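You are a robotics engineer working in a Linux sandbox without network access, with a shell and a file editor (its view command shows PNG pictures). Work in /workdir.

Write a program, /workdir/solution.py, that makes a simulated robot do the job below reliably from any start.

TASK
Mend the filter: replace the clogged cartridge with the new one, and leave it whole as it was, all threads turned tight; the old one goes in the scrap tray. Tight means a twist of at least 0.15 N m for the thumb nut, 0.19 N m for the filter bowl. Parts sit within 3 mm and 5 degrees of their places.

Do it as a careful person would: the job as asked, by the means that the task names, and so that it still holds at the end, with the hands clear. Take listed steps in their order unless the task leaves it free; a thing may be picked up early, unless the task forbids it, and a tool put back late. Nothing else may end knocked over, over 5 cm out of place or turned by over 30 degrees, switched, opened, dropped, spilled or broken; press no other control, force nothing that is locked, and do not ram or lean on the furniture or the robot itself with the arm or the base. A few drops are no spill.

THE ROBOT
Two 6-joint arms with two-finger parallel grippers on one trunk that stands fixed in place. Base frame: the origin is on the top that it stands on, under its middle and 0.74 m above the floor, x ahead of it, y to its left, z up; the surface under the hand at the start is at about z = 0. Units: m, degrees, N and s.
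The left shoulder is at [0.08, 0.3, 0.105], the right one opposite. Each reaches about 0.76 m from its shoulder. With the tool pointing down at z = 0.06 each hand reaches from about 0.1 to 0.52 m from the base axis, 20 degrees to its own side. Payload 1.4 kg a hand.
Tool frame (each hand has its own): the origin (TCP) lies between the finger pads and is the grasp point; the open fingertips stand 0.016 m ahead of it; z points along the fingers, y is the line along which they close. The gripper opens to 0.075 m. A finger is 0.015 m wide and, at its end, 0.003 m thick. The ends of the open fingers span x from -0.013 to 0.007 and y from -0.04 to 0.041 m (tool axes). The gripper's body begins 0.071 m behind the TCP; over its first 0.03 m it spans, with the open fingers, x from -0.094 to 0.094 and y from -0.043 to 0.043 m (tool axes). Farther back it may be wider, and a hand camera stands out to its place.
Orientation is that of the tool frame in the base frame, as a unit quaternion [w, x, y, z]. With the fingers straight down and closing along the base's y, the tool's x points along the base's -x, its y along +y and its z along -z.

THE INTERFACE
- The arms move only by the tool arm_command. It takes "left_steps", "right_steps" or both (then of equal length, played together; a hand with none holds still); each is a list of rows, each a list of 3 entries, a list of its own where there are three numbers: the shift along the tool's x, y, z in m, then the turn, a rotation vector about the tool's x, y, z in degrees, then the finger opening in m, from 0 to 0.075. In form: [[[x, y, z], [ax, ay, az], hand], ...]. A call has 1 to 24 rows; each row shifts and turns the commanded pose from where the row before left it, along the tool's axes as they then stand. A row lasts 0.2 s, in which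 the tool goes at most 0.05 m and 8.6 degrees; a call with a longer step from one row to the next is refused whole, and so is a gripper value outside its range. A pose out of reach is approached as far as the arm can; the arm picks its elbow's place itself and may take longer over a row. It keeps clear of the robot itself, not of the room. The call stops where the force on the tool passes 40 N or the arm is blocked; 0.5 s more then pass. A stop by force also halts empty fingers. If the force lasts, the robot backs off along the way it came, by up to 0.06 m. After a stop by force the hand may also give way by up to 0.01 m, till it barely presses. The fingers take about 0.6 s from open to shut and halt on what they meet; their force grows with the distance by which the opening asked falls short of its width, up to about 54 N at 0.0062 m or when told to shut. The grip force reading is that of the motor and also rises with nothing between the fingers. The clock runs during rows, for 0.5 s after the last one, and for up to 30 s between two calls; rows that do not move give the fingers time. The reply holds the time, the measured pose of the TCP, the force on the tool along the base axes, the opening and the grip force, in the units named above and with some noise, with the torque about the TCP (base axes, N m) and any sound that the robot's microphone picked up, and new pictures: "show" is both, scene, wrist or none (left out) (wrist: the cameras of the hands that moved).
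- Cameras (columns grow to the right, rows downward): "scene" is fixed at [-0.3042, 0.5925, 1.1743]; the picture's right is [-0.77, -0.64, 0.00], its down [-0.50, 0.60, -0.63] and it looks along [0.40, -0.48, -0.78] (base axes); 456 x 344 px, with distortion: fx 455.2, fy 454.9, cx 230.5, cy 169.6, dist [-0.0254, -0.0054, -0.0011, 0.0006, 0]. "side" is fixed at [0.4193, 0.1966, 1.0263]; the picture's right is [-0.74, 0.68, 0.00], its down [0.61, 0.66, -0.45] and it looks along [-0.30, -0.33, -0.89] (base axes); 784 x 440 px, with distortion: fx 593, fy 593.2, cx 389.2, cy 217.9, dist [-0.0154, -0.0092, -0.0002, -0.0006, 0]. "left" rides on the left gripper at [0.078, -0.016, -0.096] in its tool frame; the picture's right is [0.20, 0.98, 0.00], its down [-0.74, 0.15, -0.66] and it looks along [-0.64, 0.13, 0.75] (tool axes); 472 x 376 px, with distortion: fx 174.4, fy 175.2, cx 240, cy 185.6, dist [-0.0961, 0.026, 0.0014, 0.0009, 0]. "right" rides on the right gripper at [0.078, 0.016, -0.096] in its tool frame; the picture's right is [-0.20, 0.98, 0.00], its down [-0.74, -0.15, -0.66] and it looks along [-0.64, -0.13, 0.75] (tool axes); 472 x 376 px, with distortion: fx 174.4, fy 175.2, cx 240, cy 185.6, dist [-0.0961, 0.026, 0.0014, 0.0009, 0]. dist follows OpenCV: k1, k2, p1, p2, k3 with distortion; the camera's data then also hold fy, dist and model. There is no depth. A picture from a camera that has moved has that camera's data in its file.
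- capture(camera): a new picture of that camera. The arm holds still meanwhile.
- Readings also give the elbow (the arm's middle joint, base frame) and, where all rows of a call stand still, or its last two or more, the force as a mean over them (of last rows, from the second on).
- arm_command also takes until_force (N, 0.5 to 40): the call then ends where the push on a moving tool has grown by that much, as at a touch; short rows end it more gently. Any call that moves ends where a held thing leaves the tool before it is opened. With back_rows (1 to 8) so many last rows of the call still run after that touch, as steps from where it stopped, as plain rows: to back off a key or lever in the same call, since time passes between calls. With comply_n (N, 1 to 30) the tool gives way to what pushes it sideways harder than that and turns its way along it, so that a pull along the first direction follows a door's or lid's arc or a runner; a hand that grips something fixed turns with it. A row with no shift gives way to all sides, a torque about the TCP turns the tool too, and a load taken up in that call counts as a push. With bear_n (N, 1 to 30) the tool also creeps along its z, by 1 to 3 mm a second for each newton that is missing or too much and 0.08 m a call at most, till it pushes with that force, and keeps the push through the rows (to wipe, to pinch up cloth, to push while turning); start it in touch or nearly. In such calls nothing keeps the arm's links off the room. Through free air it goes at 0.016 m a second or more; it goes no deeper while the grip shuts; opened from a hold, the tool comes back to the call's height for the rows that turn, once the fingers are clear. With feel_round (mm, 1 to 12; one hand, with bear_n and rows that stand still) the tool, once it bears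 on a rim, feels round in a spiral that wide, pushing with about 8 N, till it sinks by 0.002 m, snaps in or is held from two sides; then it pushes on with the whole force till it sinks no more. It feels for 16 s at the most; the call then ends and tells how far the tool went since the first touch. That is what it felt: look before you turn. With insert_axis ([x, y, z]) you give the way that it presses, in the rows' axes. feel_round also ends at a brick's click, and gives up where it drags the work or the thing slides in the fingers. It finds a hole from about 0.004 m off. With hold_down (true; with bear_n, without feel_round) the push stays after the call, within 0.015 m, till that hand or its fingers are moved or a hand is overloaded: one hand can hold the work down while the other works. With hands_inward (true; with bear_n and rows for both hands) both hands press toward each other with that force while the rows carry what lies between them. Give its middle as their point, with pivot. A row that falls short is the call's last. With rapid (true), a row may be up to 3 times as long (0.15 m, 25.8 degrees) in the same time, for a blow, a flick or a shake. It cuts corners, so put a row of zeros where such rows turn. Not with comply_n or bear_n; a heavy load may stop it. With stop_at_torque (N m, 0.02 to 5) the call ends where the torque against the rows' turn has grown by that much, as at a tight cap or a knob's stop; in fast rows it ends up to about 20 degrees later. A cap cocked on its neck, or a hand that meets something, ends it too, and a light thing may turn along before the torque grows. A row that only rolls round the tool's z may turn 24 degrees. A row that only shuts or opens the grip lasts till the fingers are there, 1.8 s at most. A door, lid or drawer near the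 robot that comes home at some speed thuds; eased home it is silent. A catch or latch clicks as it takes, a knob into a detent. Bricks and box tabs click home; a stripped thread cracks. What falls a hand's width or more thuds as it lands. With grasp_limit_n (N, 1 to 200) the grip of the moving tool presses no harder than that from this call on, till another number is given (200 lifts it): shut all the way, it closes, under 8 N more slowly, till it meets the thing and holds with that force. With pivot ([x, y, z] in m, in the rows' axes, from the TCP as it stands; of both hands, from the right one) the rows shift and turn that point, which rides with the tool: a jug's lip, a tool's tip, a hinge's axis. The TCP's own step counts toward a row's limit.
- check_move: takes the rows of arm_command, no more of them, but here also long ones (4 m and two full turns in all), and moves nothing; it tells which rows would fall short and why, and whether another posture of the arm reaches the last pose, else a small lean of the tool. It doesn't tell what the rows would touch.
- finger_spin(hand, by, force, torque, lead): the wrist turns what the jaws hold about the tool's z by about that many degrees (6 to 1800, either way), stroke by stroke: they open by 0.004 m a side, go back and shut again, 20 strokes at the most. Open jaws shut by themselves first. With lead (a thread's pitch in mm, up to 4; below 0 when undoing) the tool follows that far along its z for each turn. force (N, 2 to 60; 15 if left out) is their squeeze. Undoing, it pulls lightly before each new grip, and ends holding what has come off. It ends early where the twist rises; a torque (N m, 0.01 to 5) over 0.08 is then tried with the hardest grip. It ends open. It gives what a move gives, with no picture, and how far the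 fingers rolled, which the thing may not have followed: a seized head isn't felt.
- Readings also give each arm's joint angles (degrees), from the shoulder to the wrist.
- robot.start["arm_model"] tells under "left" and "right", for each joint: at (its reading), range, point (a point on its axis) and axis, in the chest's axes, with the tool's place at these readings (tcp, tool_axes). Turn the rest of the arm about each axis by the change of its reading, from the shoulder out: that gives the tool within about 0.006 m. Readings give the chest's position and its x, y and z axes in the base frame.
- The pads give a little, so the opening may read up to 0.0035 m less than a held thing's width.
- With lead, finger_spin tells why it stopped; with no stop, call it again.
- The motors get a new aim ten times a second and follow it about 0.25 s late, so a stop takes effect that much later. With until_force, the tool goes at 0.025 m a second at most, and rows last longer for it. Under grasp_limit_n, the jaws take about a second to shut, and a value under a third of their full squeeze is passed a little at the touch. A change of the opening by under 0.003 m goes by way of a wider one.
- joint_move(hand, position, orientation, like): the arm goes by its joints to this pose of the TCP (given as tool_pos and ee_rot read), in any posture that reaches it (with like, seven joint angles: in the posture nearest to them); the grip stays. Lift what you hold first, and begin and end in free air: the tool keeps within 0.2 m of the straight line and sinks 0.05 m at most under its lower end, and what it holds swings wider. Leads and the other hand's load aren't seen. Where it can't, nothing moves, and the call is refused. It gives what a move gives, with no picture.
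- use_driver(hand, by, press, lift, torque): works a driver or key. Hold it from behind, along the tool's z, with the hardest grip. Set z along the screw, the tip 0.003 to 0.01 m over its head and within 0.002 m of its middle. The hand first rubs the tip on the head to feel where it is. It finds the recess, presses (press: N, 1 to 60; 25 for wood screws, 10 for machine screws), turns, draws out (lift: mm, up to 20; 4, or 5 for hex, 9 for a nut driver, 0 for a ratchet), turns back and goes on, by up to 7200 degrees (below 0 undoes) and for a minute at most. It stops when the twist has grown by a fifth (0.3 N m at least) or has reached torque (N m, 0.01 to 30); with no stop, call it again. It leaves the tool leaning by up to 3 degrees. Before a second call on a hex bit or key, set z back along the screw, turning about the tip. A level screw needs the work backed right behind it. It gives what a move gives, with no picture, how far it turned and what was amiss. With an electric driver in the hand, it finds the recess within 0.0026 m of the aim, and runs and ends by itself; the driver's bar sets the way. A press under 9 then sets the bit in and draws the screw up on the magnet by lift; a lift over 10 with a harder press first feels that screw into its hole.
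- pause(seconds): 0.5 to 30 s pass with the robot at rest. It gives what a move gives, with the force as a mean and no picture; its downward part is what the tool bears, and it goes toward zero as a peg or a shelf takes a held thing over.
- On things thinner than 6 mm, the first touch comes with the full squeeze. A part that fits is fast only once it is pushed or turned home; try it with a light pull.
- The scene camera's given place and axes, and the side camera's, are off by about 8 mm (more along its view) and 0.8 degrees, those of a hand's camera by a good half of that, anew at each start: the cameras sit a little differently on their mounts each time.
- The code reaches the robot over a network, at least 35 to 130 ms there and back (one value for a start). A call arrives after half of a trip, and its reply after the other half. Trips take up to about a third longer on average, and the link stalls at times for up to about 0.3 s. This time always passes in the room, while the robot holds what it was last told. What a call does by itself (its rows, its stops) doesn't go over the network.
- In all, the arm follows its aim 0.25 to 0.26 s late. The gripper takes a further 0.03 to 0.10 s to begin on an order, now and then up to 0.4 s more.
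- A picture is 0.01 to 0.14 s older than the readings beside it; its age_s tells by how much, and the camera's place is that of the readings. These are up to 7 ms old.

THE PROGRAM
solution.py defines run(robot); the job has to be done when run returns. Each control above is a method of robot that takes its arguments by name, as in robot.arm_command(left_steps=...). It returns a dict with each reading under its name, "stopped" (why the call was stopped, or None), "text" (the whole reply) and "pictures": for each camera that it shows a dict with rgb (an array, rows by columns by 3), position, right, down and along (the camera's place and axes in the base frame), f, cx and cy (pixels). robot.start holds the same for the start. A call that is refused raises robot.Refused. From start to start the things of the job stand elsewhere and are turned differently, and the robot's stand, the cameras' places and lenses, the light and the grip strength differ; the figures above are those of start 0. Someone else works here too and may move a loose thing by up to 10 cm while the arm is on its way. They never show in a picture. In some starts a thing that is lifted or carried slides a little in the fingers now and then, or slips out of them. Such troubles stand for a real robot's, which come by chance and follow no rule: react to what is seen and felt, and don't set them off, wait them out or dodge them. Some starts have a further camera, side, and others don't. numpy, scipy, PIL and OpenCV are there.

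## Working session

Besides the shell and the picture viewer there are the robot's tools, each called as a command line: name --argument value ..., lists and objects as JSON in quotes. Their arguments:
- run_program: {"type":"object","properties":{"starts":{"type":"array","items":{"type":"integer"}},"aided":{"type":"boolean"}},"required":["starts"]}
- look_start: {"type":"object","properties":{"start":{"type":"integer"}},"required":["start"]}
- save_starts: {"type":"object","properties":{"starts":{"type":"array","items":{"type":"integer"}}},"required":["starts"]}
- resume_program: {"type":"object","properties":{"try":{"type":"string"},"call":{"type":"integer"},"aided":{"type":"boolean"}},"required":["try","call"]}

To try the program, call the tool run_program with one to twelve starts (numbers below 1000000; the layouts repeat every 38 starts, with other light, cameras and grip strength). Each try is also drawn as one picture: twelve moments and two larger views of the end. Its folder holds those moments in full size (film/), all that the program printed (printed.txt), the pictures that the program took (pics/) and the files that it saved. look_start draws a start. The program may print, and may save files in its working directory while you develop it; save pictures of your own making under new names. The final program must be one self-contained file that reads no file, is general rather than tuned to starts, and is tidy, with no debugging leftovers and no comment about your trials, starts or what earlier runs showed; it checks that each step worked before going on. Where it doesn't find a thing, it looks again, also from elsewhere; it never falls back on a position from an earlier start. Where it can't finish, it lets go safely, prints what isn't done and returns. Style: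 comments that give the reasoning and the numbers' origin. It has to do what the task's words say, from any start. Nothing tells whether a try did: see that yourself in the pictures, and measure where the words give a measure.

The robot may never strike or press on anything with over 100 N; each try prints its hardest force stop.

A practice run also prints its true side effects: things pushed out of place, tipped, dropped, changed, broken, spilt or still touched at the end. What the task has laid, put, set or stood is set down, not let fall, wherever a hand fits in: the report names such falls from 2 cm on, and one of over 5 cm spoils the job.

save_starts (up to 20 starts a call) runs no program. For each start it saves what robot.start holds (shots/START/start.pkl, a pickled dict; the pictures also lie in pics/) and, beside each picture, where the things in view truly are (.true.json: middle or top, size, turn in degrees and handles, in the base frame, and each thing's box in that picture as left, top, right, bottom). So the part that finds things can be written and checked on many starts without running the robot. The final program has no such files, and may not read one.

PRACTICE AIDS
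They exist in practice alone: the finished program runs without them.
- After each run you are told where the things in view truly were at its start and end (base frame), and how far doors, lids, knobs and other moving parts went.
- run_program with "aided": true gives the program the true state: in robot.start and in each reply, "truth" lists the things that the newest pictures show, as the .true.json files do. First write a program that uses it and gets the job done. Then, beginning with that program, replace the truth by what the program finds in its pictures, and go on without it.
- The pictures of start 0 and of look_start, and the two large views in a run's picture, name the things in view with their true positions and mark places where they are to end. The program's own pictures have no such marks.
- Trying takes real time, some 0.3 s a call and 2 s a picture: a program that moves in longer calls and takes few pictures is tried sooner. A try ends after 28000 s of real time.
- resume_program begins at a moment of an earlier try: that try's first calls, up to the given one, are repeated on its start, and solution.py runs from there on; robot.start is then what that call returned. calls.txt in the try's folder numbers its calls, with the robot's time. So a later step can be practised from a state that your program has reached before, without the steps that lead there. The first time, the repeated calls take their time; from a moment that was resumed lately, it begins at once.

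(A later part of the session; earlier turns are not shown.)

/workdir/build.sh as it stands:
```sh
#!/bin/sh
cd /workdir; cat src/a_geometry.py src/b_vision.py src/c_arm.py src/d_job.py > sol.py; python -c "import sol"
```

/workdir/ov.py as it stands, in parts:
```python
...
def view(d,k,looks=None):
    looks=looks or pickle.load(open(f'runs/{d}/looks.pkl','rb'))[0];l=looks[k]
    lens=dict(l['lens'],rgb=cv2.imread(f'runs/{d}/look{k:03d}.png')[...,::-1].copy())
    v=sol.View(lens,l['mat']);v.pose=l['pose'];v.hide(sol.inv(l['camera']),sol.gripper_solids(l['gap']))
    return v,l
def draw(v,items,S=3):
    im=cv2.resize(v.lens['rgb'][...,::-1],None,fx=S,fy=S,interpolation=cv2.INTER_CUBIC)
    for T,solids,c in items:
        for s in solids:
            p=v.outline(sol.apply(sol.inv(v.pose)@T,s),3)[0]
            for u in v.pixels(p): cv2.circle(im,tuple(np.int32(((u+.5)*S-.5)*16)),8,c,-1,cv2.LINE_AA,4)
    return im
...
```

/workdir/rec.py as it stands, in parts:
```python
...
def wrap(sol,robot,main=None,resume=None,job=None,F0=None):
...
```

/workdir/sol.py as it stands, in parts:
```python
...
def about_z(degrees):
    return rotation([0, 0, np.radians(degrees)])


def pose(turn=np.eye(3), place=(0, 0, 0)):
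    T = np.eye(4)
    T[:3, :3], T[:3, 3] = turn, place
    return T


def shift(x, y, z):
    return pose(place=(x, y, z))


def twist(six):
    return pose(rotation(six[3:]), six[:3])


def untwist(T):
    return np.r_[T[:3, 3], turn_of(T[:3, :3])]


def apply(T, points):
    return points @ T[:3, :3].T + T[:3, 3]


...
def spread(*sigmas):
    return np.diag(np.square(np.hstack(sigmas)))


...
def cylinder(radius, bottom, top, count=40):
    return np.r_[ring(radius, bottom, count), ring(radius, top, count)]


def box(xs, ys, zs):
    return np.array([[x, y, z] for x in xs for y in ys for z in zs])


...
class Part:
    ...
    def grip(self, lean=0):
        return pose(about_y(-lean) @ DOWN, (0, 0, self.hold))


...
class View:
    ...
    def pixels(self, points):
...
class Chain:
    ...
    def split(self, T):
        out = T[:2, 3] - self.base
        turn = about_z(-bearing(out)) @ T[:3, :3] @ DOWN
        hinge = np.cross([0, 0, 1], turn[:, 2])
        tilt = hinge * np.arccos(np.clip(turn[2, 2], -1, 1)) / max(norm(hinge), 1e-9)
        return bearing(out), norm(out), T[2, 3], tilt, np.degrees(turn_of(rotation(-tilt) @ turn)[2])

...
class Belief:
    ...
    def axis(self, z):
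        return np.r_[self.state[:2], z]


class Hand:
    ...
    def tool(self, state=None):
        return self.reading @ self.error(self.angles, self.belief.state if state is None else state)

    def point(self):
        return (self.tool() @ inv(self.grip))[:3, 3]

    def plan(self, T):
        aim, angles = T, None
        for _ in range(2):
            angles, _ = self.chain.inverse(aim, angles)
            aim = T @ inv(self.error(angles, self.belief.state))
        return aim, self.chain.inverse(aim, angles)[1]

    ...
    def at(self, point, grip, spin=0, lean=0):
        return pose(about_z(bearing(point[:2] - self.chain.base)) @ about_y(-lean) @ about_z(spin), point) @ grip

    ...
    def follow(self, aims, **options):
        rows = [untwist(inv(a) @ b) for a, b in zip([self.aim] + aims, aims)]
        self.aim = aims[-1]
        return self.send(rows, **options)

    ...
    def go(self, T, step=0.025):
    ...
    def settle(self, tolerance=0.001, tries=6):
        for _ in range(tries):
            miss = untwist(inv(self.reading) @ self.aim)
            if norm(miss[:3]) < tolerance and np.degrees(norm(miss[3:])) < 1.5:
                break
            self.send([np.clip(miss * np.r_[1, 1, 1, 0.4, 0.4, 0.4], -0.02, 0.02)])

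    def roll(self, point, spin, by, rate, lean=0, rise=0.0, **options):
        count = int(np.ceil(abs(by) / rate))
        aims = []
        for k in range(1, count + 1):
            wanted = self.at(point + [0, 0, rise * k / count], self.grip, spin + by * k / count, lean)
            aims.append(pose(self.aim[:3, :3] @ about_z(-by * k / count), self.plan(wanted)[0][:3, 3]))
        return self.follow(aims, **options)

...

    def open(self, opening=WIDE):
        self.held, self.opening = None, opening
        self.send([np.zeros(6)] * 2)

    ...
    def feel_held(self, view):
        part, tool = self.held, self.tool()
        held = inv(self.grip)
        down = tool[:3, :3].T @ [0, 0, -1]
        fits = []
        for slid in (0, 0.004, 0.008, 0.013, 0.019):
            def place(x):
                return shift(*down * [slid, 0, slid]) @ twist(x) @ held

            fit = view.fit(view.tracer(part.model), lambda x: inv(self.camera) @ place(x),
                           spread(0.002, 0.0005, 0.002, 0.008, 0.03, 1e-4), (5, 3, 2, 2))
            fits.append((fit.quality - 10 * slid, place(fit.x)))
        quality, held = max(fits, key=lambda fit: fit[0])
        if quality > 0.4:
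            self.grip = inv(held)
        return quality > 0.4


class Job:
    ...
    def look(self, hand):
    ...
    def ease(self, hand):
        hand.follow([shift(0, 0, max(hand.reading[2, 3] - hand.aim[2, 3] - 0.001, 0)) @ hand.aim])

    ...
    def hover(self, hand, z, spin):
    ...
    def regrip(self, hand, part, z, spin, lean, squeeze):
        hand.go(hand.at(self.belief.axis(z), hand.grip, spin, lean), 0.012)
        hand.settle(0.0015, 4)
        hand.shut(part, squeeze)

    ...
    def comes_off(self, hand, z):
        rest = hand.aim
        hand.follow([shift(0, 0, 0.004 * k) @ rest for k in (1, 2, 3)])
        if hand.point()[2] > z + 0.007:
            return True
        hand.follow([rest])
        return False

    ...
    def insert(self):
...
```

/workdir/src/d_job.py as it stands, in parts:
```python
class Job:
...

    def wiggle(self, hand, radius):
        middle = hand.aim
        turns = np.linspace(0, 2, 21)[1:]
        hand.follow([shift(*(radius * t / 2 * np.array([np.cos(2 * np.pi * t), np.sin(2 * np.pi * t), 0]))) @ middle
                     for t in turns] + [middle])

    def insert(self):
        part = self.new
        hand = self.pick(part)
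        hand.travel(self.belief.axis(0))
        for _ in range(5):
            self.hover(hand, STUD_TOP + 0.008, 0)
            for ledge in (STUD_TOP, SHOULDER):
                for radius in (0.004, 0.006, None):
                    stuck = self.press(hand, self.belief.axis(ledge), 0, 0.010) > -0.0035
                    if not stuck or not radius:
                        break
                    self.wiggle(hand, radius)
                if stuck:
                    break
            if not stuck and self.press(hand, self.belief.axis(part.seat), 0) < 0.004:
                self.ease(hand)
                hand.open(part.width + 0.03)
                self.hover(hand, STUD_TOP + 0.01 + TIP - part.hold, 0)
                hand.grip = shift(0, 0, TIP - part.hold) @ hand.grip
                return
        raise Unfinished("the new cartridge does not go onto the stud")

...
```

```bash
cd /workdir && grep -E 'RES|LOOK|truth' runs/017_start0/trace.txt | cut -c1-200; sed -n 5,30p runs/017_start0/trace.txt | cut -c1-150
```

```text
   LOOK 0 fixed fi:0.93/332 fe:1.00/30 fe:1.00/29 fe:0.97/29 fe:0.06/36 fe:0.15/44 p [ -0.3  -0.6 111.1] held [-0.4 -0.4 20.9 -0.6]
      truth new [ 1.  0. 52.] y85 t0.0 nut [ -1.  -1. 112.] y-150 t0.0 bowl [-148.  -21.    0.] y-13 t0.0 old [-117.  150.    4.] y-59 t0.0
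RES 0 0 [ -0.4  -0.2 107.6] [  0.7   0.3 106.2] [  0.2   0.6 103.6] [ -0.2   0.6 100.7]
RES 1 0 [  0.7  -0.1 107.8] [  1.6   0.6 105.9] [  1.5   0.8 105.7] [  1.6   0.6 105.6]
RES 2 0 [  1.5   0.1 108.2] [  2.6   0.7 107.1] [  2.8   1.1 105.9] [  2.7   1.1 105.8]
RES -1 0 [ -1.1  -0.2 108.1] [ -1.3  -0.1 106.8] [ -0.8   0.2 104.4] [ -0.7   1.  101.1]
RES -2 0 [ -2.1   0.1 107.8] [ -2.    0.6 106.4] [ -1.8   0.5 106.1] [ -1.7   0.6 105.9]
RES 0 1 [  0.4   1.3 108.3] [  0.3   2.  106.1] [  0.9   1.7 105.7] [  0.6   2.  105.5]
RES 0 2 [ -0.2   1.7 107.9] [  0.2   2.5 107.7] [  0.5   2.3 105.8] [  0.1   2.8 105.7]
RES 0 -1 [ -0.2  -0.7 107.3] [  0.3  -0.8 105.3] [  0.5   0.2 102.8] [  0.1   0.1 101.1]
RES 0 -2 [  1.1  -2.6 108.9] [  0.6  -2.8 106.4] [  0.3  -2.5 106.2] [  0.1  -2.5 106. ]
RES 3 0 [  2.9  -0.4 108.1] [  2.7  -0.4 107.2] [  2.8  -0.4 106. ] [  2.7  -0.3 105.9]
RES -3 0 [ -2.9  -0.3 108.5] [ -4.   -1.  106.4] [ -3.9  -0.8 106.1] [ -4.   -0.7 105.9]
   LOOK 0 fixed fi:0.93/332 fe:1.00/30 fe:1.00/29 fe:0.97/29 fe:0.06/36 fe:0.15/44 p [ -0.3  -0.6 111.1] held [-0.4 -0.4 20.9 -0.6]
      truth new [ 1.  0. 52.] y85 t0.0 nut [ -1.  -1. 112.] y-150 t0.0 bowl [-148.  -21.    0.] y-13 t0.0 old [-117.  150.    4.] y-59 t0.0
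413.8 r go n1 p [ -0.1  -0.6 107.9] sp-0 lag [-0.1 -0.6 -0.1] -0.1 F [4 5 2] tz 0.03 op 25.5 21  
414.6 r settle n1 p [ -0.3  -0.5 107.7] sp-0 lag [-0.2 -0.5 -0.3] -0.1 F [1 0 0] tz 0.04 op 25.5 21  
415.4 r settle n1 p [ -0.5  -0.3 107.4] sp-0 lag [-0.4 -0.2 -0.6] -0.1 F [-1 -2 -2] tz 0.03 op 25.5 21  
416.3 r settle n1 p [ -0.4  -0.2 107.6] sp-0 lag [-0.3 -0.1 -0.4] -0.1 F [ 0 -1 -1] tz -0.00 op 25.5 21  
417.4 r go n2 p [  0.7   0.3 106.2] sp-0 lag [0.7 0.3 1.2] 0.1 F [4 4 2] tz 0.03 op 25.5 21  
418.4 r go n2 p [  0.2   0.6 103.6] sp-0 lag [0.2 0.6 1.6] 0.0 F [1 0 1] tz 0.02 op 25.5 22  
419.4 r go n2 p [ -0.2   0.6 100.7] sp-1 lag [-0.1  0.5  2.7] 0.1 F [1 3 4] tz 0.00 op 25.5 21  
RES 0 0 [ -0.4  -0.2 107.6] [  0.7   0.3 106.2] [  0.2   0.6 103.6] [ -0.2   0.6 100.7]
420.3 r go n1 p [ -0.   -0.8 102.8] sp-1 lag [-0.9 -0.7 -5.2] 0.1 F [-3 -2 -3] tz -0.03 op 25.5 21  
421.1 r settle n1 p [  1.8   1.4 110.8] sp-1 lag [0.9 1.4 2.8] 0.1 F [-3 -2 -3] tz -0.00 op 25.5 21  
421.9 r settle n1 p [  1.8   0.5 109.9] sp-0 lag [0.7 0.5 2. ] -0.0 F [2 2 1] tz -0.01 op 25.5 21  
422.7 r settle n1 p [  1.   -0.8 108.2] sp-0 lag [-0.  -0.8  0.2] 0.1 F [0 1 0] tz -0.08 op 25.5 20  
423.6 r settle n1 p [  1.   -0.7 107.7] sp-0 lag [-0.  -0.7 -0.3] 0.1 F [0 1 0] tz 0.02 op 25.5 21  
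424.4 r settle n1 p [  0.7  -0.1 107.8] sp-0 lag [-0.3 -0.1 -0.2] -0.0 F [0 0 1] tz 0.01 op 25.5 21  
425.4 r go n2 p [  1.6   0.6 105.9] sp-0 lag [0.5 0.6 1. ] -0.0 F [1 0 2] tz -0.00 op 25.5 21  
426.4 r go n2 p [  1.5   0.8 105.7] sp-0 lag [0.4 0.8 3.8] -0.0 F [2 2 6] tz -0.00 op 25.5 21  
427.5 r go n2 p [  1.6   0.6 105.6] sp-0 lag [0.6 0.5 7.7] 0.0 F [2 2 8] tz -0.00 op 25.5 21  
RES 1 0 [  0.7  -0.1 107.8] [  1.6   0.6 105.9] [  1.5   0.8 105.7] [  1.6   0.6 105.6]
428.3 r go n1 p [  1.5   0.1 108.2] sp-0 lag [-0.5  0.1  0.2] 0.0 F [-3 -2 -2] tz 0.02 op 25.5 21  
429.3 r go n2 p [  2.6   0.7 107.1] sp-0 lag [0.5 0.7 2.2] 0.0 F [1 1 1] tz 0.00 op 25.5 21  
430.3 r go n2 p [  2.8   1.1 105.9] sp-0 lag [0.6 1.1 4. ] 0.0 F [1 1 4] tz 0.00 op 25.5 21  
431.3 r go n2 p [  2.7   1.1 105.8] sp-0 lag [0.7 1.1 7.9] 0.0 F [2 3 7] tz -0.03 op 25.5 21  
RES 2 0 [  1.5   0.1 108.2] [  2.6   0.7 107.1] [  2.8   1.1 105.9] [  2.7   1.1 105.8]
432.3 r go n1 p [  1.1  -0.2 106.8] sp-0 lag [ 2.1 -0.3 -1.2] 0.0 F [4 6 2] tz -0.08 op 25.5 21  
```

```bash
cd /workdir && cat > solution.py <<'EOF'
import sys;sys.path.insert(0,'/workdir')
import sol,rec,old15,numpy as np
from sol import *
def main(j):
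    h=j.fitter;B=j.belief
    j.hover(h,0.111,100)
    for dx,dy,depth in [(2.5,0,.005),(-2.5,0,.005),(0,2.5,.005),(0,-2.5,.005),(2.5,2.5,.005),(-2.5,2.5,.005),(2.5,-2.5,.008),(-2.5,-2.5,.008),(2.5,2.5,.008),(-2.5,2.5,.008)]:
        o=np.array([dx,dy,0])/1000
        h.go(h.at(B.axis(0.112)+o,h.grip,100));h.settle(0.001,3)
        h.go(h.at(B.axis(0.106-depth)+o,h.grip,100),0.003);out=[(h.point()-B.axis(0))*1000]
        mid=h.aim
        for turn in range(4):
            ts=turn+np.arange(1,13)/12
            h.follow([shift(*(0.0015*(t+.3)*np.array([np.cos(2*np.pi*t),np.sin(2*np.pi*t),0])))@mid for t in ts])
            out.append((h.point()-B.axis(0))*1000)
            if out[-1][2]<103.5: break
        h.follow([mid])
        sol.say('RES',dx,dy,depth,*out)
        h.go(h.at(B.axis(0.112),h.grip,100),0.004)
def run(robot):
    j,F0=old15.job(sol,robot)
    rec.wrap(sol,robot,main,job=j,F0=F0)
EOF
```

```text
(no output)
```

resume_program --try "015_start0" --call 287 --aided true

```text
start 0: the program ran to its end; ended at 587 s after 100 calls; force stops 0; side effects: vf nut is still touched; picture: runs/018_start0/film.png
truly, at the start (base frame, m): cartridge middle [0.235, -0.317, 0.022], turned 94.0 degrees; thumb nut middle [0.27, -0.1, 0.103], turned -90.0 degrees; filter bowl middle [0.27, -0.1, 0.084], turned -90.0 degrees; clogged cartridge middle [0.27, -0.1, 0.074], turned -90.0 degrees; scrap top [0.159, 0.061, 0.004], turned -125.0 degrees; leaflet middle [0.499, -0.218, 0.133], turned -90.0 degrees; dust mask middle [0.65, 0.4, 0.032], turned -70.0 degrees; scrap tray middle [0.159, 0.061, 0.018], turned -125.0 degrees
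truly, at the end (base frame, m): cartridge middle [0.271, -0.1, 0.074], turned 85.0 degrees; thumb nut middle [0.272, -0.1, 0.122], turned -50.0 degrees; filter bowl middle [0.122, -0.121, 0.042], turned -13.0 degrees; clogged cartridge middle [0.153, 0.05, 0.026], turned -59.0 degrees; scrap top [0.159, 0.061, 0.004], turned -125.0 degrees; scrap tray middle [0.159, 0.061, 0.018], turned -125.0 degrees; leaflet middle [0.499, -0.218, 0.133], turned -90.0 degrees
cpu 1 clock 587 looks 1
```

```bash
cd /workdir && grep -E 'RES|LOOK|truth' runs/018_start0/trace.txt | cut -c1-200
```

```text
   LOOK 0 fixed fi:0.74/321 fe:0.87/29 fe:0.87/29 fe:0.64/29 fe:0.03/36 fe:0.13/41 p [  0.2   0.2 110.6] held [-0.4 -0.3 21.1 -0.7]
      truth new [ 1.  0. 52.] y85 t0.0 nut [  1.   0. 113.] y-50 t1.0 bowl [-148.  -21.    0.] y-13 t0.0 old [-117.  150.    4.] y-59 t0.0
RES 2.5 0 0.005 [  1.2  -1.1 104.7] [  1.7  -1.4 104.7] [  3.3  -1.8 104.5] [  5.5  -1.4 104.4] [  5.3  -3.  104.4]
RES -2.5 0 0.005 [ -2.9   0.4 104.8] [ -2.   -0.2 104.9] [ -0.7   0.1 102.4]
RES 0 2.5 0.005 [ -0.1   2.5 104.7] [  0.4   1.8 104.7] [  2.    2.6 104.8] [  2.3   2.5 104.7] [  1.1  -0.1 104.4]
RES 0 -2.5 0.005 [ -2.7  -5.4 104.6] [ -1.7  -5.7 104.8] [ -0.5  -6.2 104.5] [  1.7  -6.4 104.5] [  2.4  -6.6 104.6]
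RES 2.5 2.5 0.005 [  2.3   1.8 104.5] [  3.3   1.  104.8] [  3.6   1.  104.8] [  5.4   0.8 104.5] [  6.9   0.2 104.8]
RES -2.5 2.5 0.005 [ -3.3   1.9 104.7] [ -3.5   1.3 106. ] [ -0.9   2.  105.9] [  0.7   1.7 105.8] [  1.9   1.9 106.1]
RES 2.5 -2.5 0.008 [  2.1  -3.3 104.6] [  2.4  -3.5 104.5] [  3.2  -3.9 104.5] [  4.7  -4.3 104.4] [  5.   -4.3 104.5]
RES -2.5 -2.5 0.008 [ -4.   -4.1 104.8] [ -3.1  -4.8 104.6] [ -2.7  -5.  104.6] [ -1.6  -5.1 104.5] [ -1.8  -5.3 104.5]
RES 2.5 2.5 0.008 [  1.    2.9 104.6] [  1.7   2.2 104.5] [  2.5   2.  104.5] [  3.9   2.  104.7] [  5.    2.4 104.4]
RES -2.5 2.5 0.008 [ -2.6   2.8 104.6] [ -2.2   2.5 104.5] [ -0.6   2.1 104.4] [  0.1   2.  104.7] [  2.2   1.7 104.4]
```

```bash
cd /workdir && python - <<'EOF'
import re
s=open('src/c_arm.py').read()
a=s.index("    def roll(self");b=s.index("    def open(self")
s=s[:a]+'''    def creep(self, T, step=0.0025):
        first, goal = self.aim, self.plan(T)[0]
        whole = untwist(inv(first) @ goal)
        count = int(norm(whole[:3]) / step) + 1
        for k in range(1, count + 1):
            astray = np.clip((self.reading - self.aim)[:2, 3], -0.002, 0.002)
            self.aim = shift(*0.8 * astray, 0) @ self.aim
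            self.follow([first @ twist(whole * k / count)])

    def roll(self, point, to, rate, lean=0, rise=0.0, **options):
        spin = self.chain.split(self.aim @ inv(self.reading) @ self.tool())[4]
        count = max(int(np.ceil(abs(to - spin) / rate)), 1)
        while True:
            shares = np.linspace(0, 1, count + 1)
            wanted = [self.at(point + [0, 0, rise * t], self.grip, spin + (to - spin) * t, lean) for t in shares]
            places = np.array([self.plan(T)[0][:3, 3] for T in wanted])
            if abs(to - spin) < 8.5 * count or norm(np.diff(places, axis=0), axis=1).max() < 0.0019:
                break
            count += 2
        return self.follow([pose(self.aim[:3, :3] @ about_z((spin - to) * t), place)
                            for t, place in zip(shares, places)], **options)

    def spin(self):
        return self.chain.split(self.tool())[4]

'''+s[b:]
open('src/c_arm.py','w').write(s)
EOF
./build.sh; cat > solution.py <<'EOF'
import sys;sys.path.insert(0,'/workdir')
import sol,rec,old15,numpy as np
from sol import *
def main(j):
    h=j.fitter;B=j.belief;part=j.nut
    j.hover(h,0.112,100)
    P=lambda:(h.point()-B.axis(0))*1000
    for dx,dy in [(2.5,0),(-2.5,0),(0,2.5),(0,-2.5),(-1,-1),(-1,1.5),(-2,1),(0.5,0),(-1,0.3)]:
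        o=np.array([dx,dy,0])/1000
        h.go(h.at(B.axis(0.114)+o,h.grip,100),0.006)
        h.creep(h.at(B.axis(0.105)+o,h.grip,100));a=P()
        h.creep(h.at(B.axis(0.097)+o,h.grip,100),0.0045)
        sol.say('RES',dx,dy,a,P())
    if P()[2]>103: return
    for to in (70,40,0,-50,-100):
        h.roll(B.axis(0.096)+o,to,8.4)
        z=P()[2];off=j.comes_off(h,z/1000-0.002);sol.say('RES pull',to,z,off)
        if off: h.creep(h.at(B.axis(0.096)+o,h.grip,to))
    j.look(h)
    j.ease(h);turns=200/360
    for k in range(15):
        z=max(part.entry-turns*part.pitch,part.seat)
        h.open(part.width+0.018);h.grip=part.grip()
        h.roll(B.axis(z),100,23)
        j.regrip(h,part,z,100,0,25)
        st=h.roll(B.axis(z),-100,8.8,rise=-0.0006,stop_at_torque=0.1)
        turns+=(100-h.spin())/360
        sol.say('RES turns',turns,st)
        if st: break
    j.look(h)
    h.open(part.width+0.018);h.roll(B.axis(z),100,23);j.regrip(h,part,part.seat,100,0,45)
    for k in range(1,16):
        h.roll(B.axis(part.seat),100-3*k,3)
        if k%2==0 or h.torque>.5: j.look(h)
        if h.torque>.5: break
    h.open(part.width+0.018);j.look(h)
def run(robot):
    j,F0=old15.job(sol,robot)
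    rec.wrap(sol,robot,main,job=j,F0=F0)
EOF
```

```text
(no output)
```

resume_program --try "015_start0" --call 287 --aided true

```text
start 0: the program ran to its end; ended at 469 s after 69 calls; force stops 0; side effects: vf nut is still touched; picture: runs/019_start0/film.png
truly, at the start (base frame, m): cartridge middle [0.235, -0.317, 0.022], turned 94.0 degrees; thumb nut middle [0.27, -0.1, 0.103], turned -90.0 degrees; filter bowl middle [0.27, -0.1, 0.084], turned -90.0 degrees; clogged cartridge middle [0.27, -0.1, 0.074], turned -90.0 degrees; scrap top [0.159, 0.061, 0.004], turned -125.0 degrees; leaflet middle [0.499, -0.218, 0.133], turned -90.0 degrees; dust mask middle [0.65, 0.4, 0.032], turned -70.0 degrees; scrap tray middle [0.159, 0.061, 0.018], turned -125.0 degrees
truly, at the end (base frame, m): cartridge middle [0.271, -0.1, 0.074], turned 85.0 degrees; thumb nut middle [0.271, -0.102, 0.114], turned -51.0 degrees; filter bowl middle [0.122, -0.121, 0.042], turned -13.0 degrees; clogged cartridge middle [0.153, 0.05, 0.026], turned -59.0 degrees; scrap top [0.159, 0.061, 0.004], turned -125.0 degrees; scrap tray middle [0.159, 0.061, 0.018], turned -125.0 degrees; leaflet middle [0.499, -0.218, 0.133], turned -90.0 degrees
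cpu 1 clock 469 looks 1
```

```bash
cd /workdir && grep -E 'RES' runs/019_start0/trace.txt | cut -c1-200; awk '/RES turns/{b=""} {b=b"\n"$0} END{print b}' runs/019_start0/trace.txt | sed 's/ bowl \[.*//' | grep -v 'snap\|LOOK' | cut -c1-170
```

```text
RES 2.5 0 [  1.9  -0.3 106. ] [  2.4   0.3 102.2]
RES -2.5 0 [ -2.8   0.2 104.8] [ -2.2   0.4 102.6]
RES 0 2.5 [ -0.1   2.3 105.8] [ -1.1   2.2 101.9]
RES 0 -2.5 [  0.5  -3.  105.9] [  0.2  -2.2 102.7]
RES -1 -1 [ -1.3  -1.  106.9] [ -1.3  -1.3 102.4]
RES -1 1.5 [ -0.6   1.7 106.6] [-1.2  1.4 98.7]
RES -2 1 [ -2.4   0.9 104.5] [-2.5  1.8 98.1]
RES 0.5 0 [  0.5  -0.5 106.4] [  0.1   0.2 102.9]
RES -1 0.3 [ -1.8   0.2 105.8] [ -1.1   0.4 103.1]

409.4 r hover>go n1 p [ -1.1  -1.5 111.6] sp100 lag [-1.1 -1.4 -0.4] -0.3 F [1 1 1] tz 0.02 op 25.5 21  
410.2 r hover>settle n1 p [ -0.9  -1.7 111.5] sp100 lag [-0.9 -1.6 -0.5] -0.1 F [-1 -1 -1] tz -0.02 op 25.5 21  
411.3 r hover>settle n1 p [  0.3   1.2 112.8] sp100 lag [0.3 1.2 0.8] -0.0 F [-2 -4 -4] tz 0.07 op 25.5 21  
412.1 r hover>settle n1 p [  1.2   1.2 113. ] sp100 lag [1.2 1.1 1. ] 0.0 F [0 0 0] tz 0.02 op 25.5 22  
412.9 r hover>settle n1 p [ -0.5  -0.4 111.4] sp100 lag [-0.4 -0.3 -0.6] -0.1 F [-1 -3 -2] tz 0.02 op 25.5 20  
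      truth new [ 1.  0. 52.] y85 t0.0 nut [  1.  -1. 113.] y-50 t1.0
414.7 r go n1 p [  1.1   0.1 113.1] sp100 lag [-1.5  0.1 -0.9] 0.2 F [-4 -3 -2] tz -0.01 op 25.5 21  
415.5 r creep n1 p [  1.6  -0.7 112.9] sp100 lag [-0.8 -0.8  1.1] 0.2 F [0 0 0] tz -0.01 op 25.5 21  
416.4 r creep n1 p [  2.3  -0.1 111.8] sp100 lag [-0.2 -0.2  2.3] 0.3 F [0 0 1] tz 0.01 op 25.5 20  
417.2 r creep n1 p [  2.7   0.4 109.1] sp100 lag [0.2 0.3 1.8] 0.3 F [0 0 0] tz -0.04 op 25.5 22  
418.0 r creep n1 p [  1.9  -0.3 106. ] sp100 lag [-0.6 -0.2  1. ] 0.2 F [1 1 0] tz -0.00 op 25.5 21  
418.8 r creep n1 p [  2.5   0.1 103.1] sp100 lag [0.1 0.1 2.1] 0.3 F [0 0 1] tz -0.01 op 25.5 21  
419.6 r creep n1 p [  2.4   0.3 102.2] sp100 lag [0.  0.2 5.2] 0.2 F [2 3 8] tz 0.05 op 25.5 21  
RES 2.5 0 [  1.9  -0.3 106. ] [  2.4   0.3 102.2]
420.9 r go n3 p [ -1.3  -1.7 111. ] sp100 lag [ 1.3 -1.7 -3. ] 0.3 F [-4 -3 -3] tz -0.06 op 25.5 21  
421.7 r creep n1 p [ -2.2   0.1 111.2] sp100 lag [ 0.4  0.1 -0.6] 0.0 F [0 0 1] tz -0.01 op 25.5 21  
422.5 r creep n1 p [ -2.3  -0.5 109.2] sp100 lag [ 0.3 -0.4 -0.3] 0.0 F [3 4 2] tz 0.00 op 25.5 21  
423.3 r creep n1 p [ -3.4   0.3 107.2] sp100 lag [-0.8  0.5 -0.1] -0.1 F [2 0 1] tz -0.00 op 25.5 20  
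424.1 r creep n1 p [ -2.8   0.2 104.8] sp100 lag [-0.2  0.3 -0.2] 0.0 F [0 0 0] tz -0.01 op 25.5 21  
425.0 r creep n1 p [ -2.7   0.7 102.9] sp100 lag [-0.1  0.7  1.9] 0.0 F [1 1 2] tz -0.02 op 25.5 21  
425.8 r creep n1 p [ -2.2   0.4 102.6] sp100 lag [0.3 0.3 5.6] 0.2 F [2 2 6] tz -0.01 op 25.5 21  
RES -2.5 0 [ -2.8   0.2 104.8] [ -2.2   0.4 102.6]
427.0 r go n3 p [  0.7   3.  112.7] sp100 lag [ 0.6  0.4 -1.2] 0.2 F [-1 -1 -1] tz 0.01 op 25.5 21  
427.9 r creep n1 p [ -0.5   3.3 112.2] sp100 lag [-0.4  0.8  0.4] -0.0 F [ 0 -2  0] tz 0.03 op 25.5 21  
428.7 r creep n1 p [  0.    2.  110.6] sp100 lag [ 0.1 -0.5  1.1] 0.2 F [0 0 1] tz -0.03 op 25.5 21  
429.5 r creep n1 p [ -0.3   1.7 107.5] sp100 lag [-0.2 -0.7  0.2] 0.1 F [0 1 2] tz -0.01 op 25.5 21  
430.3 r creep n1 p [ -0.1   2.3 105.8] sp100 lag [-0.1 -0.2  0.8] 0.1 F [0 0 0] tz 0.02 op 25.5 21  
431.1 r creep n1 p [ -1.    2.4 102.4] sp100 lag [-0.9 -0.1  1.4] -0.1 F [0 1 3] tz 0.03 op 25.5 21  
431.9 r creep n1 p [ -1.1   2.2 101.9] sp100 lag [-1.  -0.3  4.9] -0.1 F [0 2 9] tz 0.02 op 25.5 21  
RES 0 2.5 [ -0.1   2.3 105.8] [ -1.1   2.2 101.9]
433.2 r go n3 p [  0.   -1.7 111. ] sp100 lag [ 0.1  0.9 -3.1] -0.0 F [ 1  1 -3] tz 0.05 op 25.5 21  
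434.0 r creep n1 p [  0.9  -1.6 110.9] sp100 lag [ 1.   0.9 -0.9] 0.1 F [1 1 1] tz 0.03 op 25.5 21  
434.8 r creep n1 p [ -0.7  -3.7 108.9] sp100 lag [-0.5 -1.1 -0.7] 0.1 F [0 2 0] tz 0.00 op 25.5 21  
435.6 r creep n1 p [ -0.3  -2.9 107.6] sp100 lag [-0.1 -0.3  0.3] 0.1 F [1 2 0] tz 0.01 op 25.5 21  
436.4 r creep n1 p [  0.5  -3.  105.9] sp100 lag [ 0.6 -0.4  0.8] 0.2 F [2 5 2] tz -0.03 op 25.5 21  
437.2 r creep n1 p [  0.  -2. 103.] sp100 lag [0.1 0.4 2. ] 0.1 F [2 2 3] tz 0.03 op 25.5 21  
438.1 r creep n1 p [  0.2  -2.2 102.7] sp100 lag [0.3 0.2 5.7] 0.2 F [1 2 4] tz -0.01 op 25.5 21  
RES 0 -2.5 [  0.5  -3.  105.9] [  0.2  -2.2 102.7]
439.3 r go n3 p [ -0.9  -1.4 112.3] sp100 lag [ 0.1 -0.4 -1.7] 0.4 F [0 0 0] tz 0.03 op 25.5 21  
440.1 r creep n1 p [ -0.8  -0.9 112. ] sp100 lag [0.2 0.1 0.2] 0.5 F [ 1 -1  3] tz 0.04 op 25.5 21  
441.0 r creep n1 p [ -0.5  -1.6 110.7] sp100 lag [ 0.6 -0.7  1.2] 0.6 F [-1 -2  0] tz -0.09 op 25.5 21  
441.8 r creep n1 p [ -1.8  -0.7 109. ] sp99 lag [-0.7  0.2  1.7] 0.6 F [0 0 0] tz -0.01 op 25.5 21  
442.6 r creep n1 p [ -1.3  -1.  106.9] sp99 lag [-0.3 -0.1  1.9] 0.6 F [0 0 0] tz -0.02 op 25.5 21  
443.5 r creep n1 p [ -1.7  -0.9 102.6] sp100 lag [-0.6  0.1  1.6] 0.4 F [1 1 3] tz -0.06 op 25.5 21  
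444.3 r creep n1 p [ -1.3  -1.3 102.4] sp100 lag [-0.2 -0.4  5.4] 0.6 F [2 1 8] tz -0.02 op 25.5 21  
RES -1 -1 [ -1.3  -1.  106.9] [ -1.3  -1.3 102.4]
445.5 r go n3 p [  1.1   1.  113.8] sp100 lag [ 2.  -0.7 -0.2] 0.8 F [ 0  0 -2] tz -0.04 op 25.5 20  
446.3 r creep n1 p [ -0.8   3.9 112.9] sp100 lag [0.2 2.4 1.2] 0.2 F [0 0 0] tz 0.01 op 25.5 21  
447.1 r creep n1 p [ -2.7   0.7 109. ] sp100 lag [-1.6 -0.6 -0.5] 0.3 F [2 2 1] tz 0.00 op 25.5 21  
447.9 r creep n1 p [ -2.5   1.  107.4] sp100 lag [-1.4 -0.3  0.1] 0.2 F [ 0 -2  0] tz 0.02 op 25.5 21  
448.8 r creep n1 p [ -0.6   1.7 106.6] sp100 lag [0.4 0.3 1.6] 0.3 F [0 1 2] tz -0.03 op 25.5 21  
449.6 r creep n1 p [ -1.1   0.8 102.3] sp100 lag [-0.1 -0.6  1.3] 0.2 F [1 0 1] tz -0.02 op 25.5 20  
450.4 r creep n1 p [-1.2  1.4 98.7] sp100 lag [-0.2 -0.   1.7] 0.3 F [-1  0  0] tz 0.00 op 25.5 21  
RES -1 1.5 [ -0.6   1.7 106.6] [-1.2  1.4 98.7]
451.6 r go n3 p [ -1.9   2.3 111.8] sp100 lag [ 0.1  1.4 -2.2] 0.3 F [ 0  0 -1] tz 0.01 op 25.8 21  
452.4 r creep n1 p [ -1.3   1.8 111.1] sp100 lag [ 0.9  0.9 -0.7] 0.4 F [1 1 1] tz 0.02 op 25.8 22  
453.3 r creep n1 p [ -1.9   0.6 108.4] sp100 lag [ 0.3 -0.3 -1.1] 0.4 F [3 5 3] tz -0.08 op 25.8 21  
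454.1 r creep n1 p [ -2.6  -0.2 106.4] sp100 lag [-0.5 -1.  -0.9] 0.3 F [1 2 1] tz -0.03 op 25.8 21  
454.9 r creep n1 p [ -2.4   0.9 104.5] sp100 lag [-0.3  0.  -0.5] 0.3 F [1 1 1] tz 0.00 op 25.8 21  
455.7 r creep n1 p [ -1.8   1.6 100.1] sp100 lag [ 0.3  0.7 -0.9] 0.1 F [2 2 2] tz 0.00 op 25.8 21  
456.6 r creep n1 p [-2.5  1.8 98.1] sp100 lag [-0.5  0.9  1.1] 0.0 F [4 5 3] tz -0.01 op 25.5 20  
RES -2 1 [ -2.4   0.9 104.5] [-2.5  1.8 98.1]
457.8 r go n3 p [ -0.2   0.5 111.6] sp100 lag [-0.7  0.4 -2.4] 0.1 F [ 0  0 -1] tz -0.02 op 25.5 21  
458.8 r creep n1 p [  0.3   1.  111.2] sp100 lag [-0.1  0.9 -0.6] 0.1 F [0 1 2] tz 0.05 op 25.5 21  
459.6 r creep n1 p [ -0.6  -0.6 109. ] sp100 lag [-1.  -0.6 -0.5] -0.0 F [-2 -4 -3] tz 0.02 op 25.5 21  
460.5 r creep n1 p [  0.6  -0.8 107.9] sp100 lag [ 0.2 -0.9  0.6] 0.3 F [0 0 0] tz -0.01 op 25.5 21  
461.3 r creep n1 p [  0.5  -0.5 106.4] sp100 lag [ 0.1 -0.7  1.4] 0.3 F [1 0 0] tz 0.01 op 25.5 21  
462.1 r creep n1 p [  0.6  -0.2 103.3] sp100 lag [ 0.2 -0.3  2.3] 0.3 F [1 1 1] tz 0.03 op 25.5 20  
462.9 r creep n1 p [  0.1   0.2 102.9] sp100 lag [-0.3  0.1  5.9] 0.1 F [1 2 6] tz 0.04 op 25.5 21  
RES 0.5 0 [  0.5  -0.5 106.4] [  0.1   0.2 102.9]
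464.1 r go n3 p [ -0.    1.  113.7] sp100 lag [ 1.   0.6 -0.3] 0.4 F [-1 -1 -1] tz 0.02 op 25.5 21  
465.0 r creep n1 p [ -0.9   0.7 112.2] sp100 lag [0.2 0.3 0.4] 0.4 F [2 1 1] tz -0.01 op 25.5 21  
465.8 r creep n1 p [ -1.5  -0.8 109.5] sp100 lag [-0.3 -1.1 -0.1] 0.5 F [0 2 1] tz 0.00 op 25.5 21  
466.6 r creep n1 p [ -1.3  -0.2 108. ] sp100 lag [-0.1 -0.5  0.6] 0.5 F [1 2 1] tz 0.02 op 25.5 21  
467.4 r creep n1 p [ -1.8   0.2 105.8] sp100 lag [-0.7 -0.1  0.8] 0.4 F [2 0 1] tz 0.02 op 25.5 21  
468.3 r creep n1 p [ -1.2   0.3 103.3] sp100 lag [-0.  -0.   2.3] 0.5 F [0 0 2] tz 0.05 op 25.5 21  
469.1 r creep n1 p [ -1.1   0.4 103.1] sp100 lag [0.1 0.  6.1] 0.5 F [1 1 5] tz -0.00 op 25.5 21  
RES -1 0.3 [ -1.8   0.2 105.8] [ -1.1   0.4 103.1]
state [ 269.3 -101. ] [90.3  0.  -0.1  0.1  3.2  0.5  1.3] [ 0.1  0.3 -0.1  1.4 -1.5  1.2]
```

```bash
cd /workdir && grep -E 'LOOK' runs/019_start0/trace.txt | cut -c1-200; cat > q2.py <<'EOF'
import pickle,numpy as np,sys,cv2
sys.path.insert(0,'.');import sol,ov
from sol import *
np.set_printoptions(suppress=True,precision=1,linewidth=200)
ims=[]
for d,k in (('019_start0',0),('018_start0',0),('017_start0',0),('015_start0',26)):
    v,l=ov.view(d,k)
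    T=l['tool']@inv(l['grip'])
    print(d,l['state'][21:24]*1000,inv(l['grip'])[:3,3]*1000)
    im=ov.draw(v,[(T,[cylinder(.0133,0,.014)],(0,255,255))],8)
    c=np.int32(v.pixels(apply(inv(v.pose)@T,np.array([0,0,.007])))*8)
    ims.append(cv2.convertScaleAbs(im[c[1]-220:c[1]+220,c[0]-220:c[0]+220],alpha=1.6))
cv2.imwrite('view/ov.png',np.hstack(ims))
EOF
python q2.py
```

```text
   LOOK 0 fixed fi:0.72/320 fe:0.69/29 fe:0.78/30 fe:0.62/30 fe:0.03/36 fe:0.14/41 p [ -0.9   0.3 109.2] held [-1.6 -0.6 23.2 -0.3]
019_start0 [-1.2  0.1  0.7] [-1.6 -0.6 23.2]
018_start0 [-1.1  0.2  0.7] [-0.4 -0.3 21.1]
017_start0 [-0.3 -0.1 -0.2] [-0.4 -0.4 20.9]
015_start0 [ 0.  -0.3  0.8] [-0.1 -0.1 20.2]
```

View /workdir/view/ov.png

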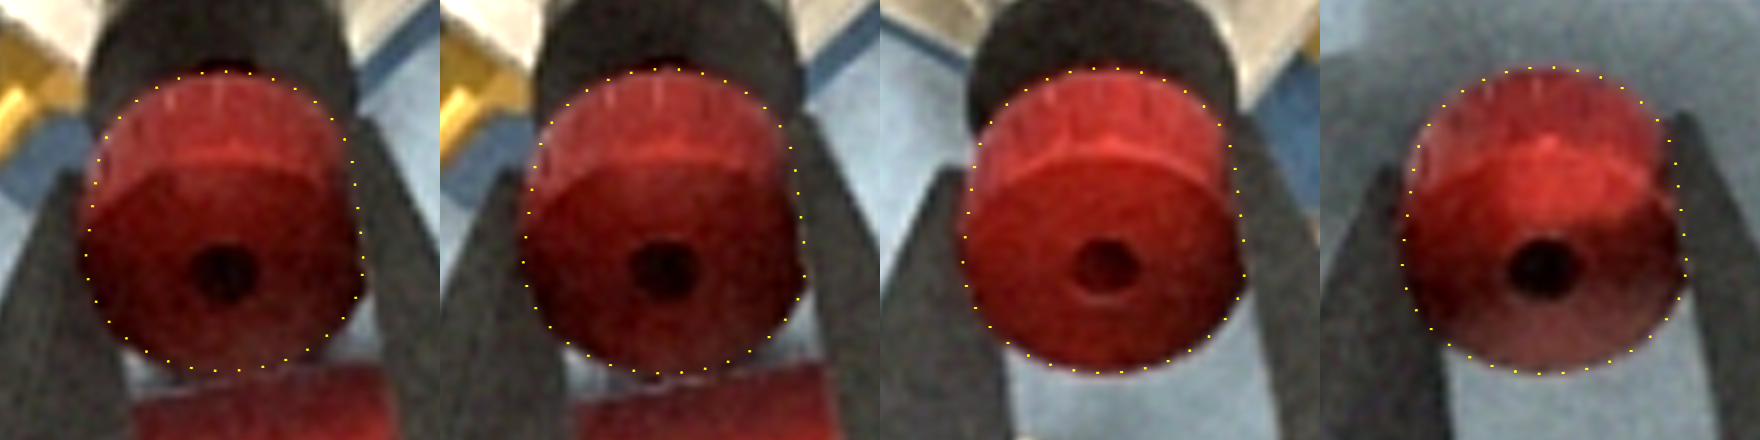

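```bash
cd /workdir && python - <<'EOF'
s=open('src/c_arm.py').read()
s=s.replace("spread(0.002, 0.0005, 0.002, 0.008, 0.03, 1e-4), (5, 3, 2, 2))","spread(0.0003, 0.0005, 0.002, 0.008, 0.03, 1e-4), (5, 3, 2, 2))")
s+='''
    def lies_at(self, z):
        held = self.tool() @ inv(self.grip)
        ray = held[:3, 3] - (self.tool() @ self.camera)[:3, 3]
        self.grip = inv(shift(*ray * (z - held[2, 3]) / ray[2]) @ held) @ self.tool()
'''
s=s.replace("\n\n\n    def lies_at","\n\n    def lies_at")
open('src/c_arm.py','w').write(s)
s=open('src/d_job.py').read()
a=s.index("    def wiggle(self");b=s.index("    def insert(self")
s=s[:a]+'''    def touch(self, hand, place, spin, lean, depth=0.008):
        hand.go(hand.at(place + [0, 0, 0.007], hand.grip, spin, lean), 0.006)
        hand.creep(hand.at(place - [0, 0, depth], hand.grip, spin, lean))
        return hand.point()[2]

    def find_hole(self, hand, ledge, spin, lean, pitch):
        cells = box(range(-3, 4), range(-3, 4), [0]) @ [[1, 0, 0], [0.5, 0.75 ** 0.5, 0], [0, 0, 0]]
        for cell in sorted(cells, key=norm)[:19]:
            if self.touch(hand, self.belief.axis(ledge) + pitch * cell, spin, lean) < ledge - 0.002:
                return True
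        return False

'''+s[b:]
open('src/d_job.py','w').write(s)
EOF
./build.sh; cat > solution.py <<'EOF'
import sys;sys.path.insert(0,'/workdir')
import sol,rec,old15,numpy as np
from sol import *
def main(j):
    h=j.fitter;B=j.belief;part=j.nut
    j.hover(h,0.112,100)
    P=lambda:(h.point()-B.axis(0))*1000
    j.touch(h,B.axis(0.106)+[0.0045,0,0],100,0);sol.say('RES touch',P())
    h.lies_at(0.106);sol.say('RES lies',P(),inv(h.grip)[:3,3]*1000)
    ok=j.find_hole(h,0.106,100,0,0.0015);sol.say('RES hole',ok,P())
    if not ok: return
    for to in (70,40,0,-50,-100):
        h.roll(B.axis(0.096),to,8.4)
        z=P()[2];off=j.comes_off(h,z/1000-0.002);sol.say('RES pull',to,z,off)
        if off: j.find_hole(h,0.106,to,0,0.0015)
    j.look(h)
    j.ease(h);turns=200/360
    for k in range(15):
        z=max(part.entry-turns*part.pitch,part.seat)
        h.open(part.width+0.018);h.grip=part.grip()
        h.roll(B.axis(z),100,23)
        j.regrip(h,part,z,100,0,25)
        st=h.roll(B.axis(z),-100,8.8,rise=-0.0006,stop_at_torque=0.1)
        turns+=(100-h.spin())/360
        sol.say('RES turns',turns,st)
        if st: break
    j.look(h)
    h.open(part.width+0.018);h.roll(B.axis(z),100,23);j.regrip(h,part,part.seat,100,0,45)
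    for k in range(1,16):
        h.roll(B.axis(part.seat),100-3*k,3.1)
        if k%2==0 or h.torque>.5: j.look(h)
        if h.torque>.5: break
    h.open(part.width+0.018);j.look(h)
def run(robot):
    j,F0=old15.job(sol,robot)
    rec.wrap(sol,robot,main,job=j,F0=F0)
EOF
```

```text
(no output)
```

resume_program --try "015_start0" --call 287 --aided true

```text
start 0: the program ran to its end; ended at 618 s after 121 calls; force stops 0; side effects: none; picture: runs/020_start0/film.png
truly, at the start (base frame, m): cartridge middle [0.235, -0.317, 0.022], turned 94.0 degrees; thumb nut middle [0.27, -0.1, 0.103], turned -90.0 degrees; filter bowl middle [0.27, -0.1, 0.084], turned -90.0 degrees; clogged cartridge middle [0.27, -0.1, 0.074], turned -90.0 degrees; scrap top [0.159, 0.061, 0.004], turned -125.0 degrees; leaflet middle [0.499, -0.218, 0.133], turned -90.0 degrees; dust mask middle [0.65, 0.4, 0.032], turned -70.0 degrees; scrap tray middle [0.159, 0.061, 0.018], turned -125.0 degrees
truly, at the end (base frame, m): cartridge middle [0.269, -0.1, 0.074], turned 68.0 degrees; thumb nut middle [0.27, -0.1, 0.103], turned -74.0 degrees; filter bowl middle [0.122, -0.121, 0.042], turned -13.0 degrees; clogged cartridge middle [0.153, 0.05, 0.026], turned -59.0 degrees; scrap top [0.159, 0.061, 0.004], turned -125.0 degrees; scrap tray middle [0.159, 0.061, 0.018], turned -125.0 degrees; leaflet middle [0.499, -0.218, 0.133], turned -90.0 degrees
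cpu 3 clock 618 looks 11
```

```bash
cd /workdir && grep -E 'RES' runs/020_start0/trace.txt | cut -c1-120; awk '/RES turns/{b=p} {b=b"\n"$0;p=$0} END{print b}' runs/020_start0/trace.txt | sed 's/ bowl \[.*//' | grep -v 'snap\|LOOK' | cut -c1-170 | head -50
```

```text
RES touch [  4.7   0.3 104.7]
RES lies [  5.3  -0.4 106. ] [ 0.5 -0.1 19.7]
RES hole True [ -0.6   0.2 101.4]
RES pull 70 101.52719642793015 False
RES pull 40 101.61994361870471 False
RES pull 0 101.49937206852485 False
RES pull -50 101.21514564994472 False
RES pull -100 100.7780425299005 False
RES turns 1.1100731895708815 None
RES turns 1.6646380484625807 None
RES turns 2.2202094649067154 None
RES turns 2.7753439893306706 None
RES turns 3.330803688098674 None
RES turns 3.886233250902573 None
RES turns 4.440837400469208 None
RES turns 4.9965734589762105 None
RES turns 5.551289162759058 None
RES turns 5.979270250702763 stopped in row 20 (right hand): the torque grew by the amount asked; the commanded pose is n
586.7 r roll n24 p [-0.8 -0.  94.4] sp-54 lag [0. 0. 0.] 0.0 F [-2  0  0] tz -0.14 op 25.8 21 stopped in row 20 (right hand): the torque grew by the amount asked; the com
RES turns 5.979270250702763 stopped in row 20 (right hand): the torque grew by the amount asked; the commanded pose is now the measured one
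      truth new [-1.  0. 52.] y68 t0.0 nut [ 0.  0. 96.] y-37 t0.0
589.0 r open n2 p [ 0.1  2.8 95.8] sp-54 lag [0.5 2.9 0.6] 0.0 F [-1  0 -1] tz -0.04 op 44.1 0  
591.3 r roll n8 p [ 1.  -0.9 96. ] sp100 lag [ 1.1 -0.9 -0.5] -0.0 F [-3 -2 -3] tz -0.05 op 44.1 0  
592.2 r regrip>go n1 p [ 0.7 -0.1 96.1] sp100 lag [ 0.7 -0.1  0.1] -0.3 F [1 0 0] tz -0.02 op 44.1 0  
593.6 r regrip>shut n2 p [ 0.4 -0.7 95.1] sp100 lag [ 0.4 -0.7 -0.9] -0.3 F [-1 -2  0] tz 0.08 op 25.8 43  
594.7 r roll n2 p [ 0.2 -0.4 95.4] sp98 lag [ 0.2 -0.3 -0.6] -0.8 F [4 2 1] tz 0.12 op 25.8 43  
596.0 r roll n2 p [ 0.3 -1.8 95. ] sp95 lag [ 0.3 -1.8 -1.1] -0.8 F [-4 -7  0] tz 0.12 op 25.8 42  
      truth new [-1.  0. 52.] y68 t0.0 nut [ 0.  0. 96.] y-42 t0.0
597.9 r roll n2 p [-0.2 -0.8 95.2] sp92 lag [-0.1 -1.  -0.8] -1.1 F [-3 -5  0] tz 0.14 op 25.8 43  
599.1 r roll n3 p [ 0.1 -0.1 95. ] sp90 lag [ 0.1 -0.2 -1. ] -1.4 F [ 0 -2 -1] tz 0.08 op 25.8 43  
      truth new [-1.  0. 52.] y68 t0.0 nut [ 0.  0. 96.] y-47 t0.0
601.1 r roll n2 p [-0.1 -0.5 94.7] sp87 lag [-0.  -0.8 -1.3] -1.5 F [ 1  1 -1] tz 0.07 op 25.8 43  
602.1 r roll n2 p [-0.4 -0.6 94.6] sp84 lag [-0.2 -0.8 -1.3] -1.8 F [-3 -3  1] tz 0.16 op 25.8 43  
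      truth new [-1.  0. 52.] y68 t0.0 nut [ 0.  0. 96.] y-53 t0.0
604.1 r roll n2 p [-0.3  0.6 94.4] sp81 lag [-0.1  0.2 -1.6] -2.3 F [0 0 0] tz 0.12 op 25.8 43  
605.1 r roll n2 p [-0.   0.4 94.5] sp79 lag [ 0.1 -0.1 -1.5] -2.7 F [ 0 -1  0] tz 0.18 op 25.8 43  
      truth new [-1.  0. 52.] y68 t0.0 nut [ 0.  0. 96.] y-58 t0.0
607.2 r roll n2 p [-0.3 -0.  94.1] sp75 lag [-0.1 -0.4 -1.8] -2.2 F [-2 -4  0] tz 0.26 op 25.8 42  
608.2 r roll n2 p [-0.6  0.  94.1] sp72 lag [-0.3 -0.4 -1.8] -2.3 F [-3 -3  0] tz 0.21 op 25.8 43  
      truth new [-1.  0. 52.] y68 t0.0 nut [ 0.  0. 96.] y-64 t0.0
610.2 r roll n2 p [-0.2  0.3 94. ] sp70 lag [ 0.  -0.1 -2. ] -2.9 F [-2 -1  0] tz 0.28 op 25.8 43  
611.2 r roll n2 p [-0.1  0.2 93.9] sp68 lag [ 0.1 -0.2 -1.9] -3.6 F [-1 -2  0] tz 0.30 op 25.8 42  
      truth new [-1.  0. 52.] y68 t0.0 nut [ 0.  0. 96.] y-68 t0.0
613.1 r roll n2 p [-0.1  0.  93.9] sp64 lag [ 0.  -0.3 -2. ] -2.6 F [-2 -2 -1] tz 0.25 op 25.8 43  
614.1 r roll n2 p [-0.2  0.3 93.7] sp62 lag [-0.  -0.2 -2.1] -3.9 F [-2 -2  0] tz 0.40 op 25.8 42  
      truth new [-1.  0. 52.] y68 t0.0 nut [ 0.  0. 96.] y-73 t0.0
616.1 r roll n2 p [ 0.2  0.6 93.6] sp59 lag [ 0.3  0.2 -2.3] -4.0 F [-1 -3  0] tz 0.41 op 25.8 42  
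617.3 r open n2 p [-0.1  2.6 96.1] sp57 lag [-0.2  2.   0.2] -1.8 F [-2  0  0] tz 0.07 op 43.7 0  
      truth new [-1.  0. 52.] y68 t0.0 nut [ 0.  0. 96.] y-74 t0.0
state [ 269.2 -101.1] [90.2  0.  -0.1  0.1  3.2  0.5  1.3] [ 0.1  0.3 -0.   1.4 -1.5  1.2]
```

```bash
cd /workdir && cat > solution.py <<'EOF'
import sys;sys.path.insert(0,'/workdir')
import sol,rec,old15,numpy as np
from sol import *
def main(j):
    h=j.fitter;B=j.belief;part=j.nut
    h.roll(B.axis(0.113),30,20)
    j.hover(h,0.112,30)
    P=lambda:(h.point()-B.axis(0))*1000
    j.touch(h,B.axis(0.106)+[0.0045,0,0],30,0);sol.say('RES touch',P())
    h.lies_at(0.106);sol.say('RES lies',P(),inv(h.grip)[:3,3]*1000)
    ok=j.find_hole(h,0.106,30,0,0.0015);sol.say('RES hole',ok,P())
    if not ok: return
    for to in (29,10,-30,-100):
        h.roll(B.axis(0.096),to,8.4)
        z=P()[2];off=j.comes_off(h,z/1000-0.002);sol.say('RES pull',to,z,off)
        if off: j.find_hole(h,0.106,to,0,0.0015)
    j.ease(h);turns=130/360
    for k in range(15):
        z=max(part.entry-turns*part.pitch,part.seat)
        h.open(part.width+0.018);h.grip=part.grip()
        h.roll(B.axis(z),100,23)
        j.regrip(h,part,z,100,0,25)
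        st=h.roll(B.axis(z),-100,8.8,rise=-0.0006,stop_at_torque=0.15)
        turns+=(100-h.spin())/360
        sol.say('RES turns',turns,st)
        if st: break
    j.look(h)
    h.open(part.width+0.018);h.roll(B.axis(z),100,23);j.regrip(h,part,part.seat,100,0,200)
    for k in range(1,22):
        h.roll(B.axis(part.seat),100-5*k,5.2)
        if k%2==0: j.look(h)
    h.open(part.width+0.018);j.look(h)
def run(robot):
    j,F0=old15.job(sol,robot)
    rec.wrap(sol,robot,main,job=j,F0=F0)
EOF
```

```text
(no output)
```

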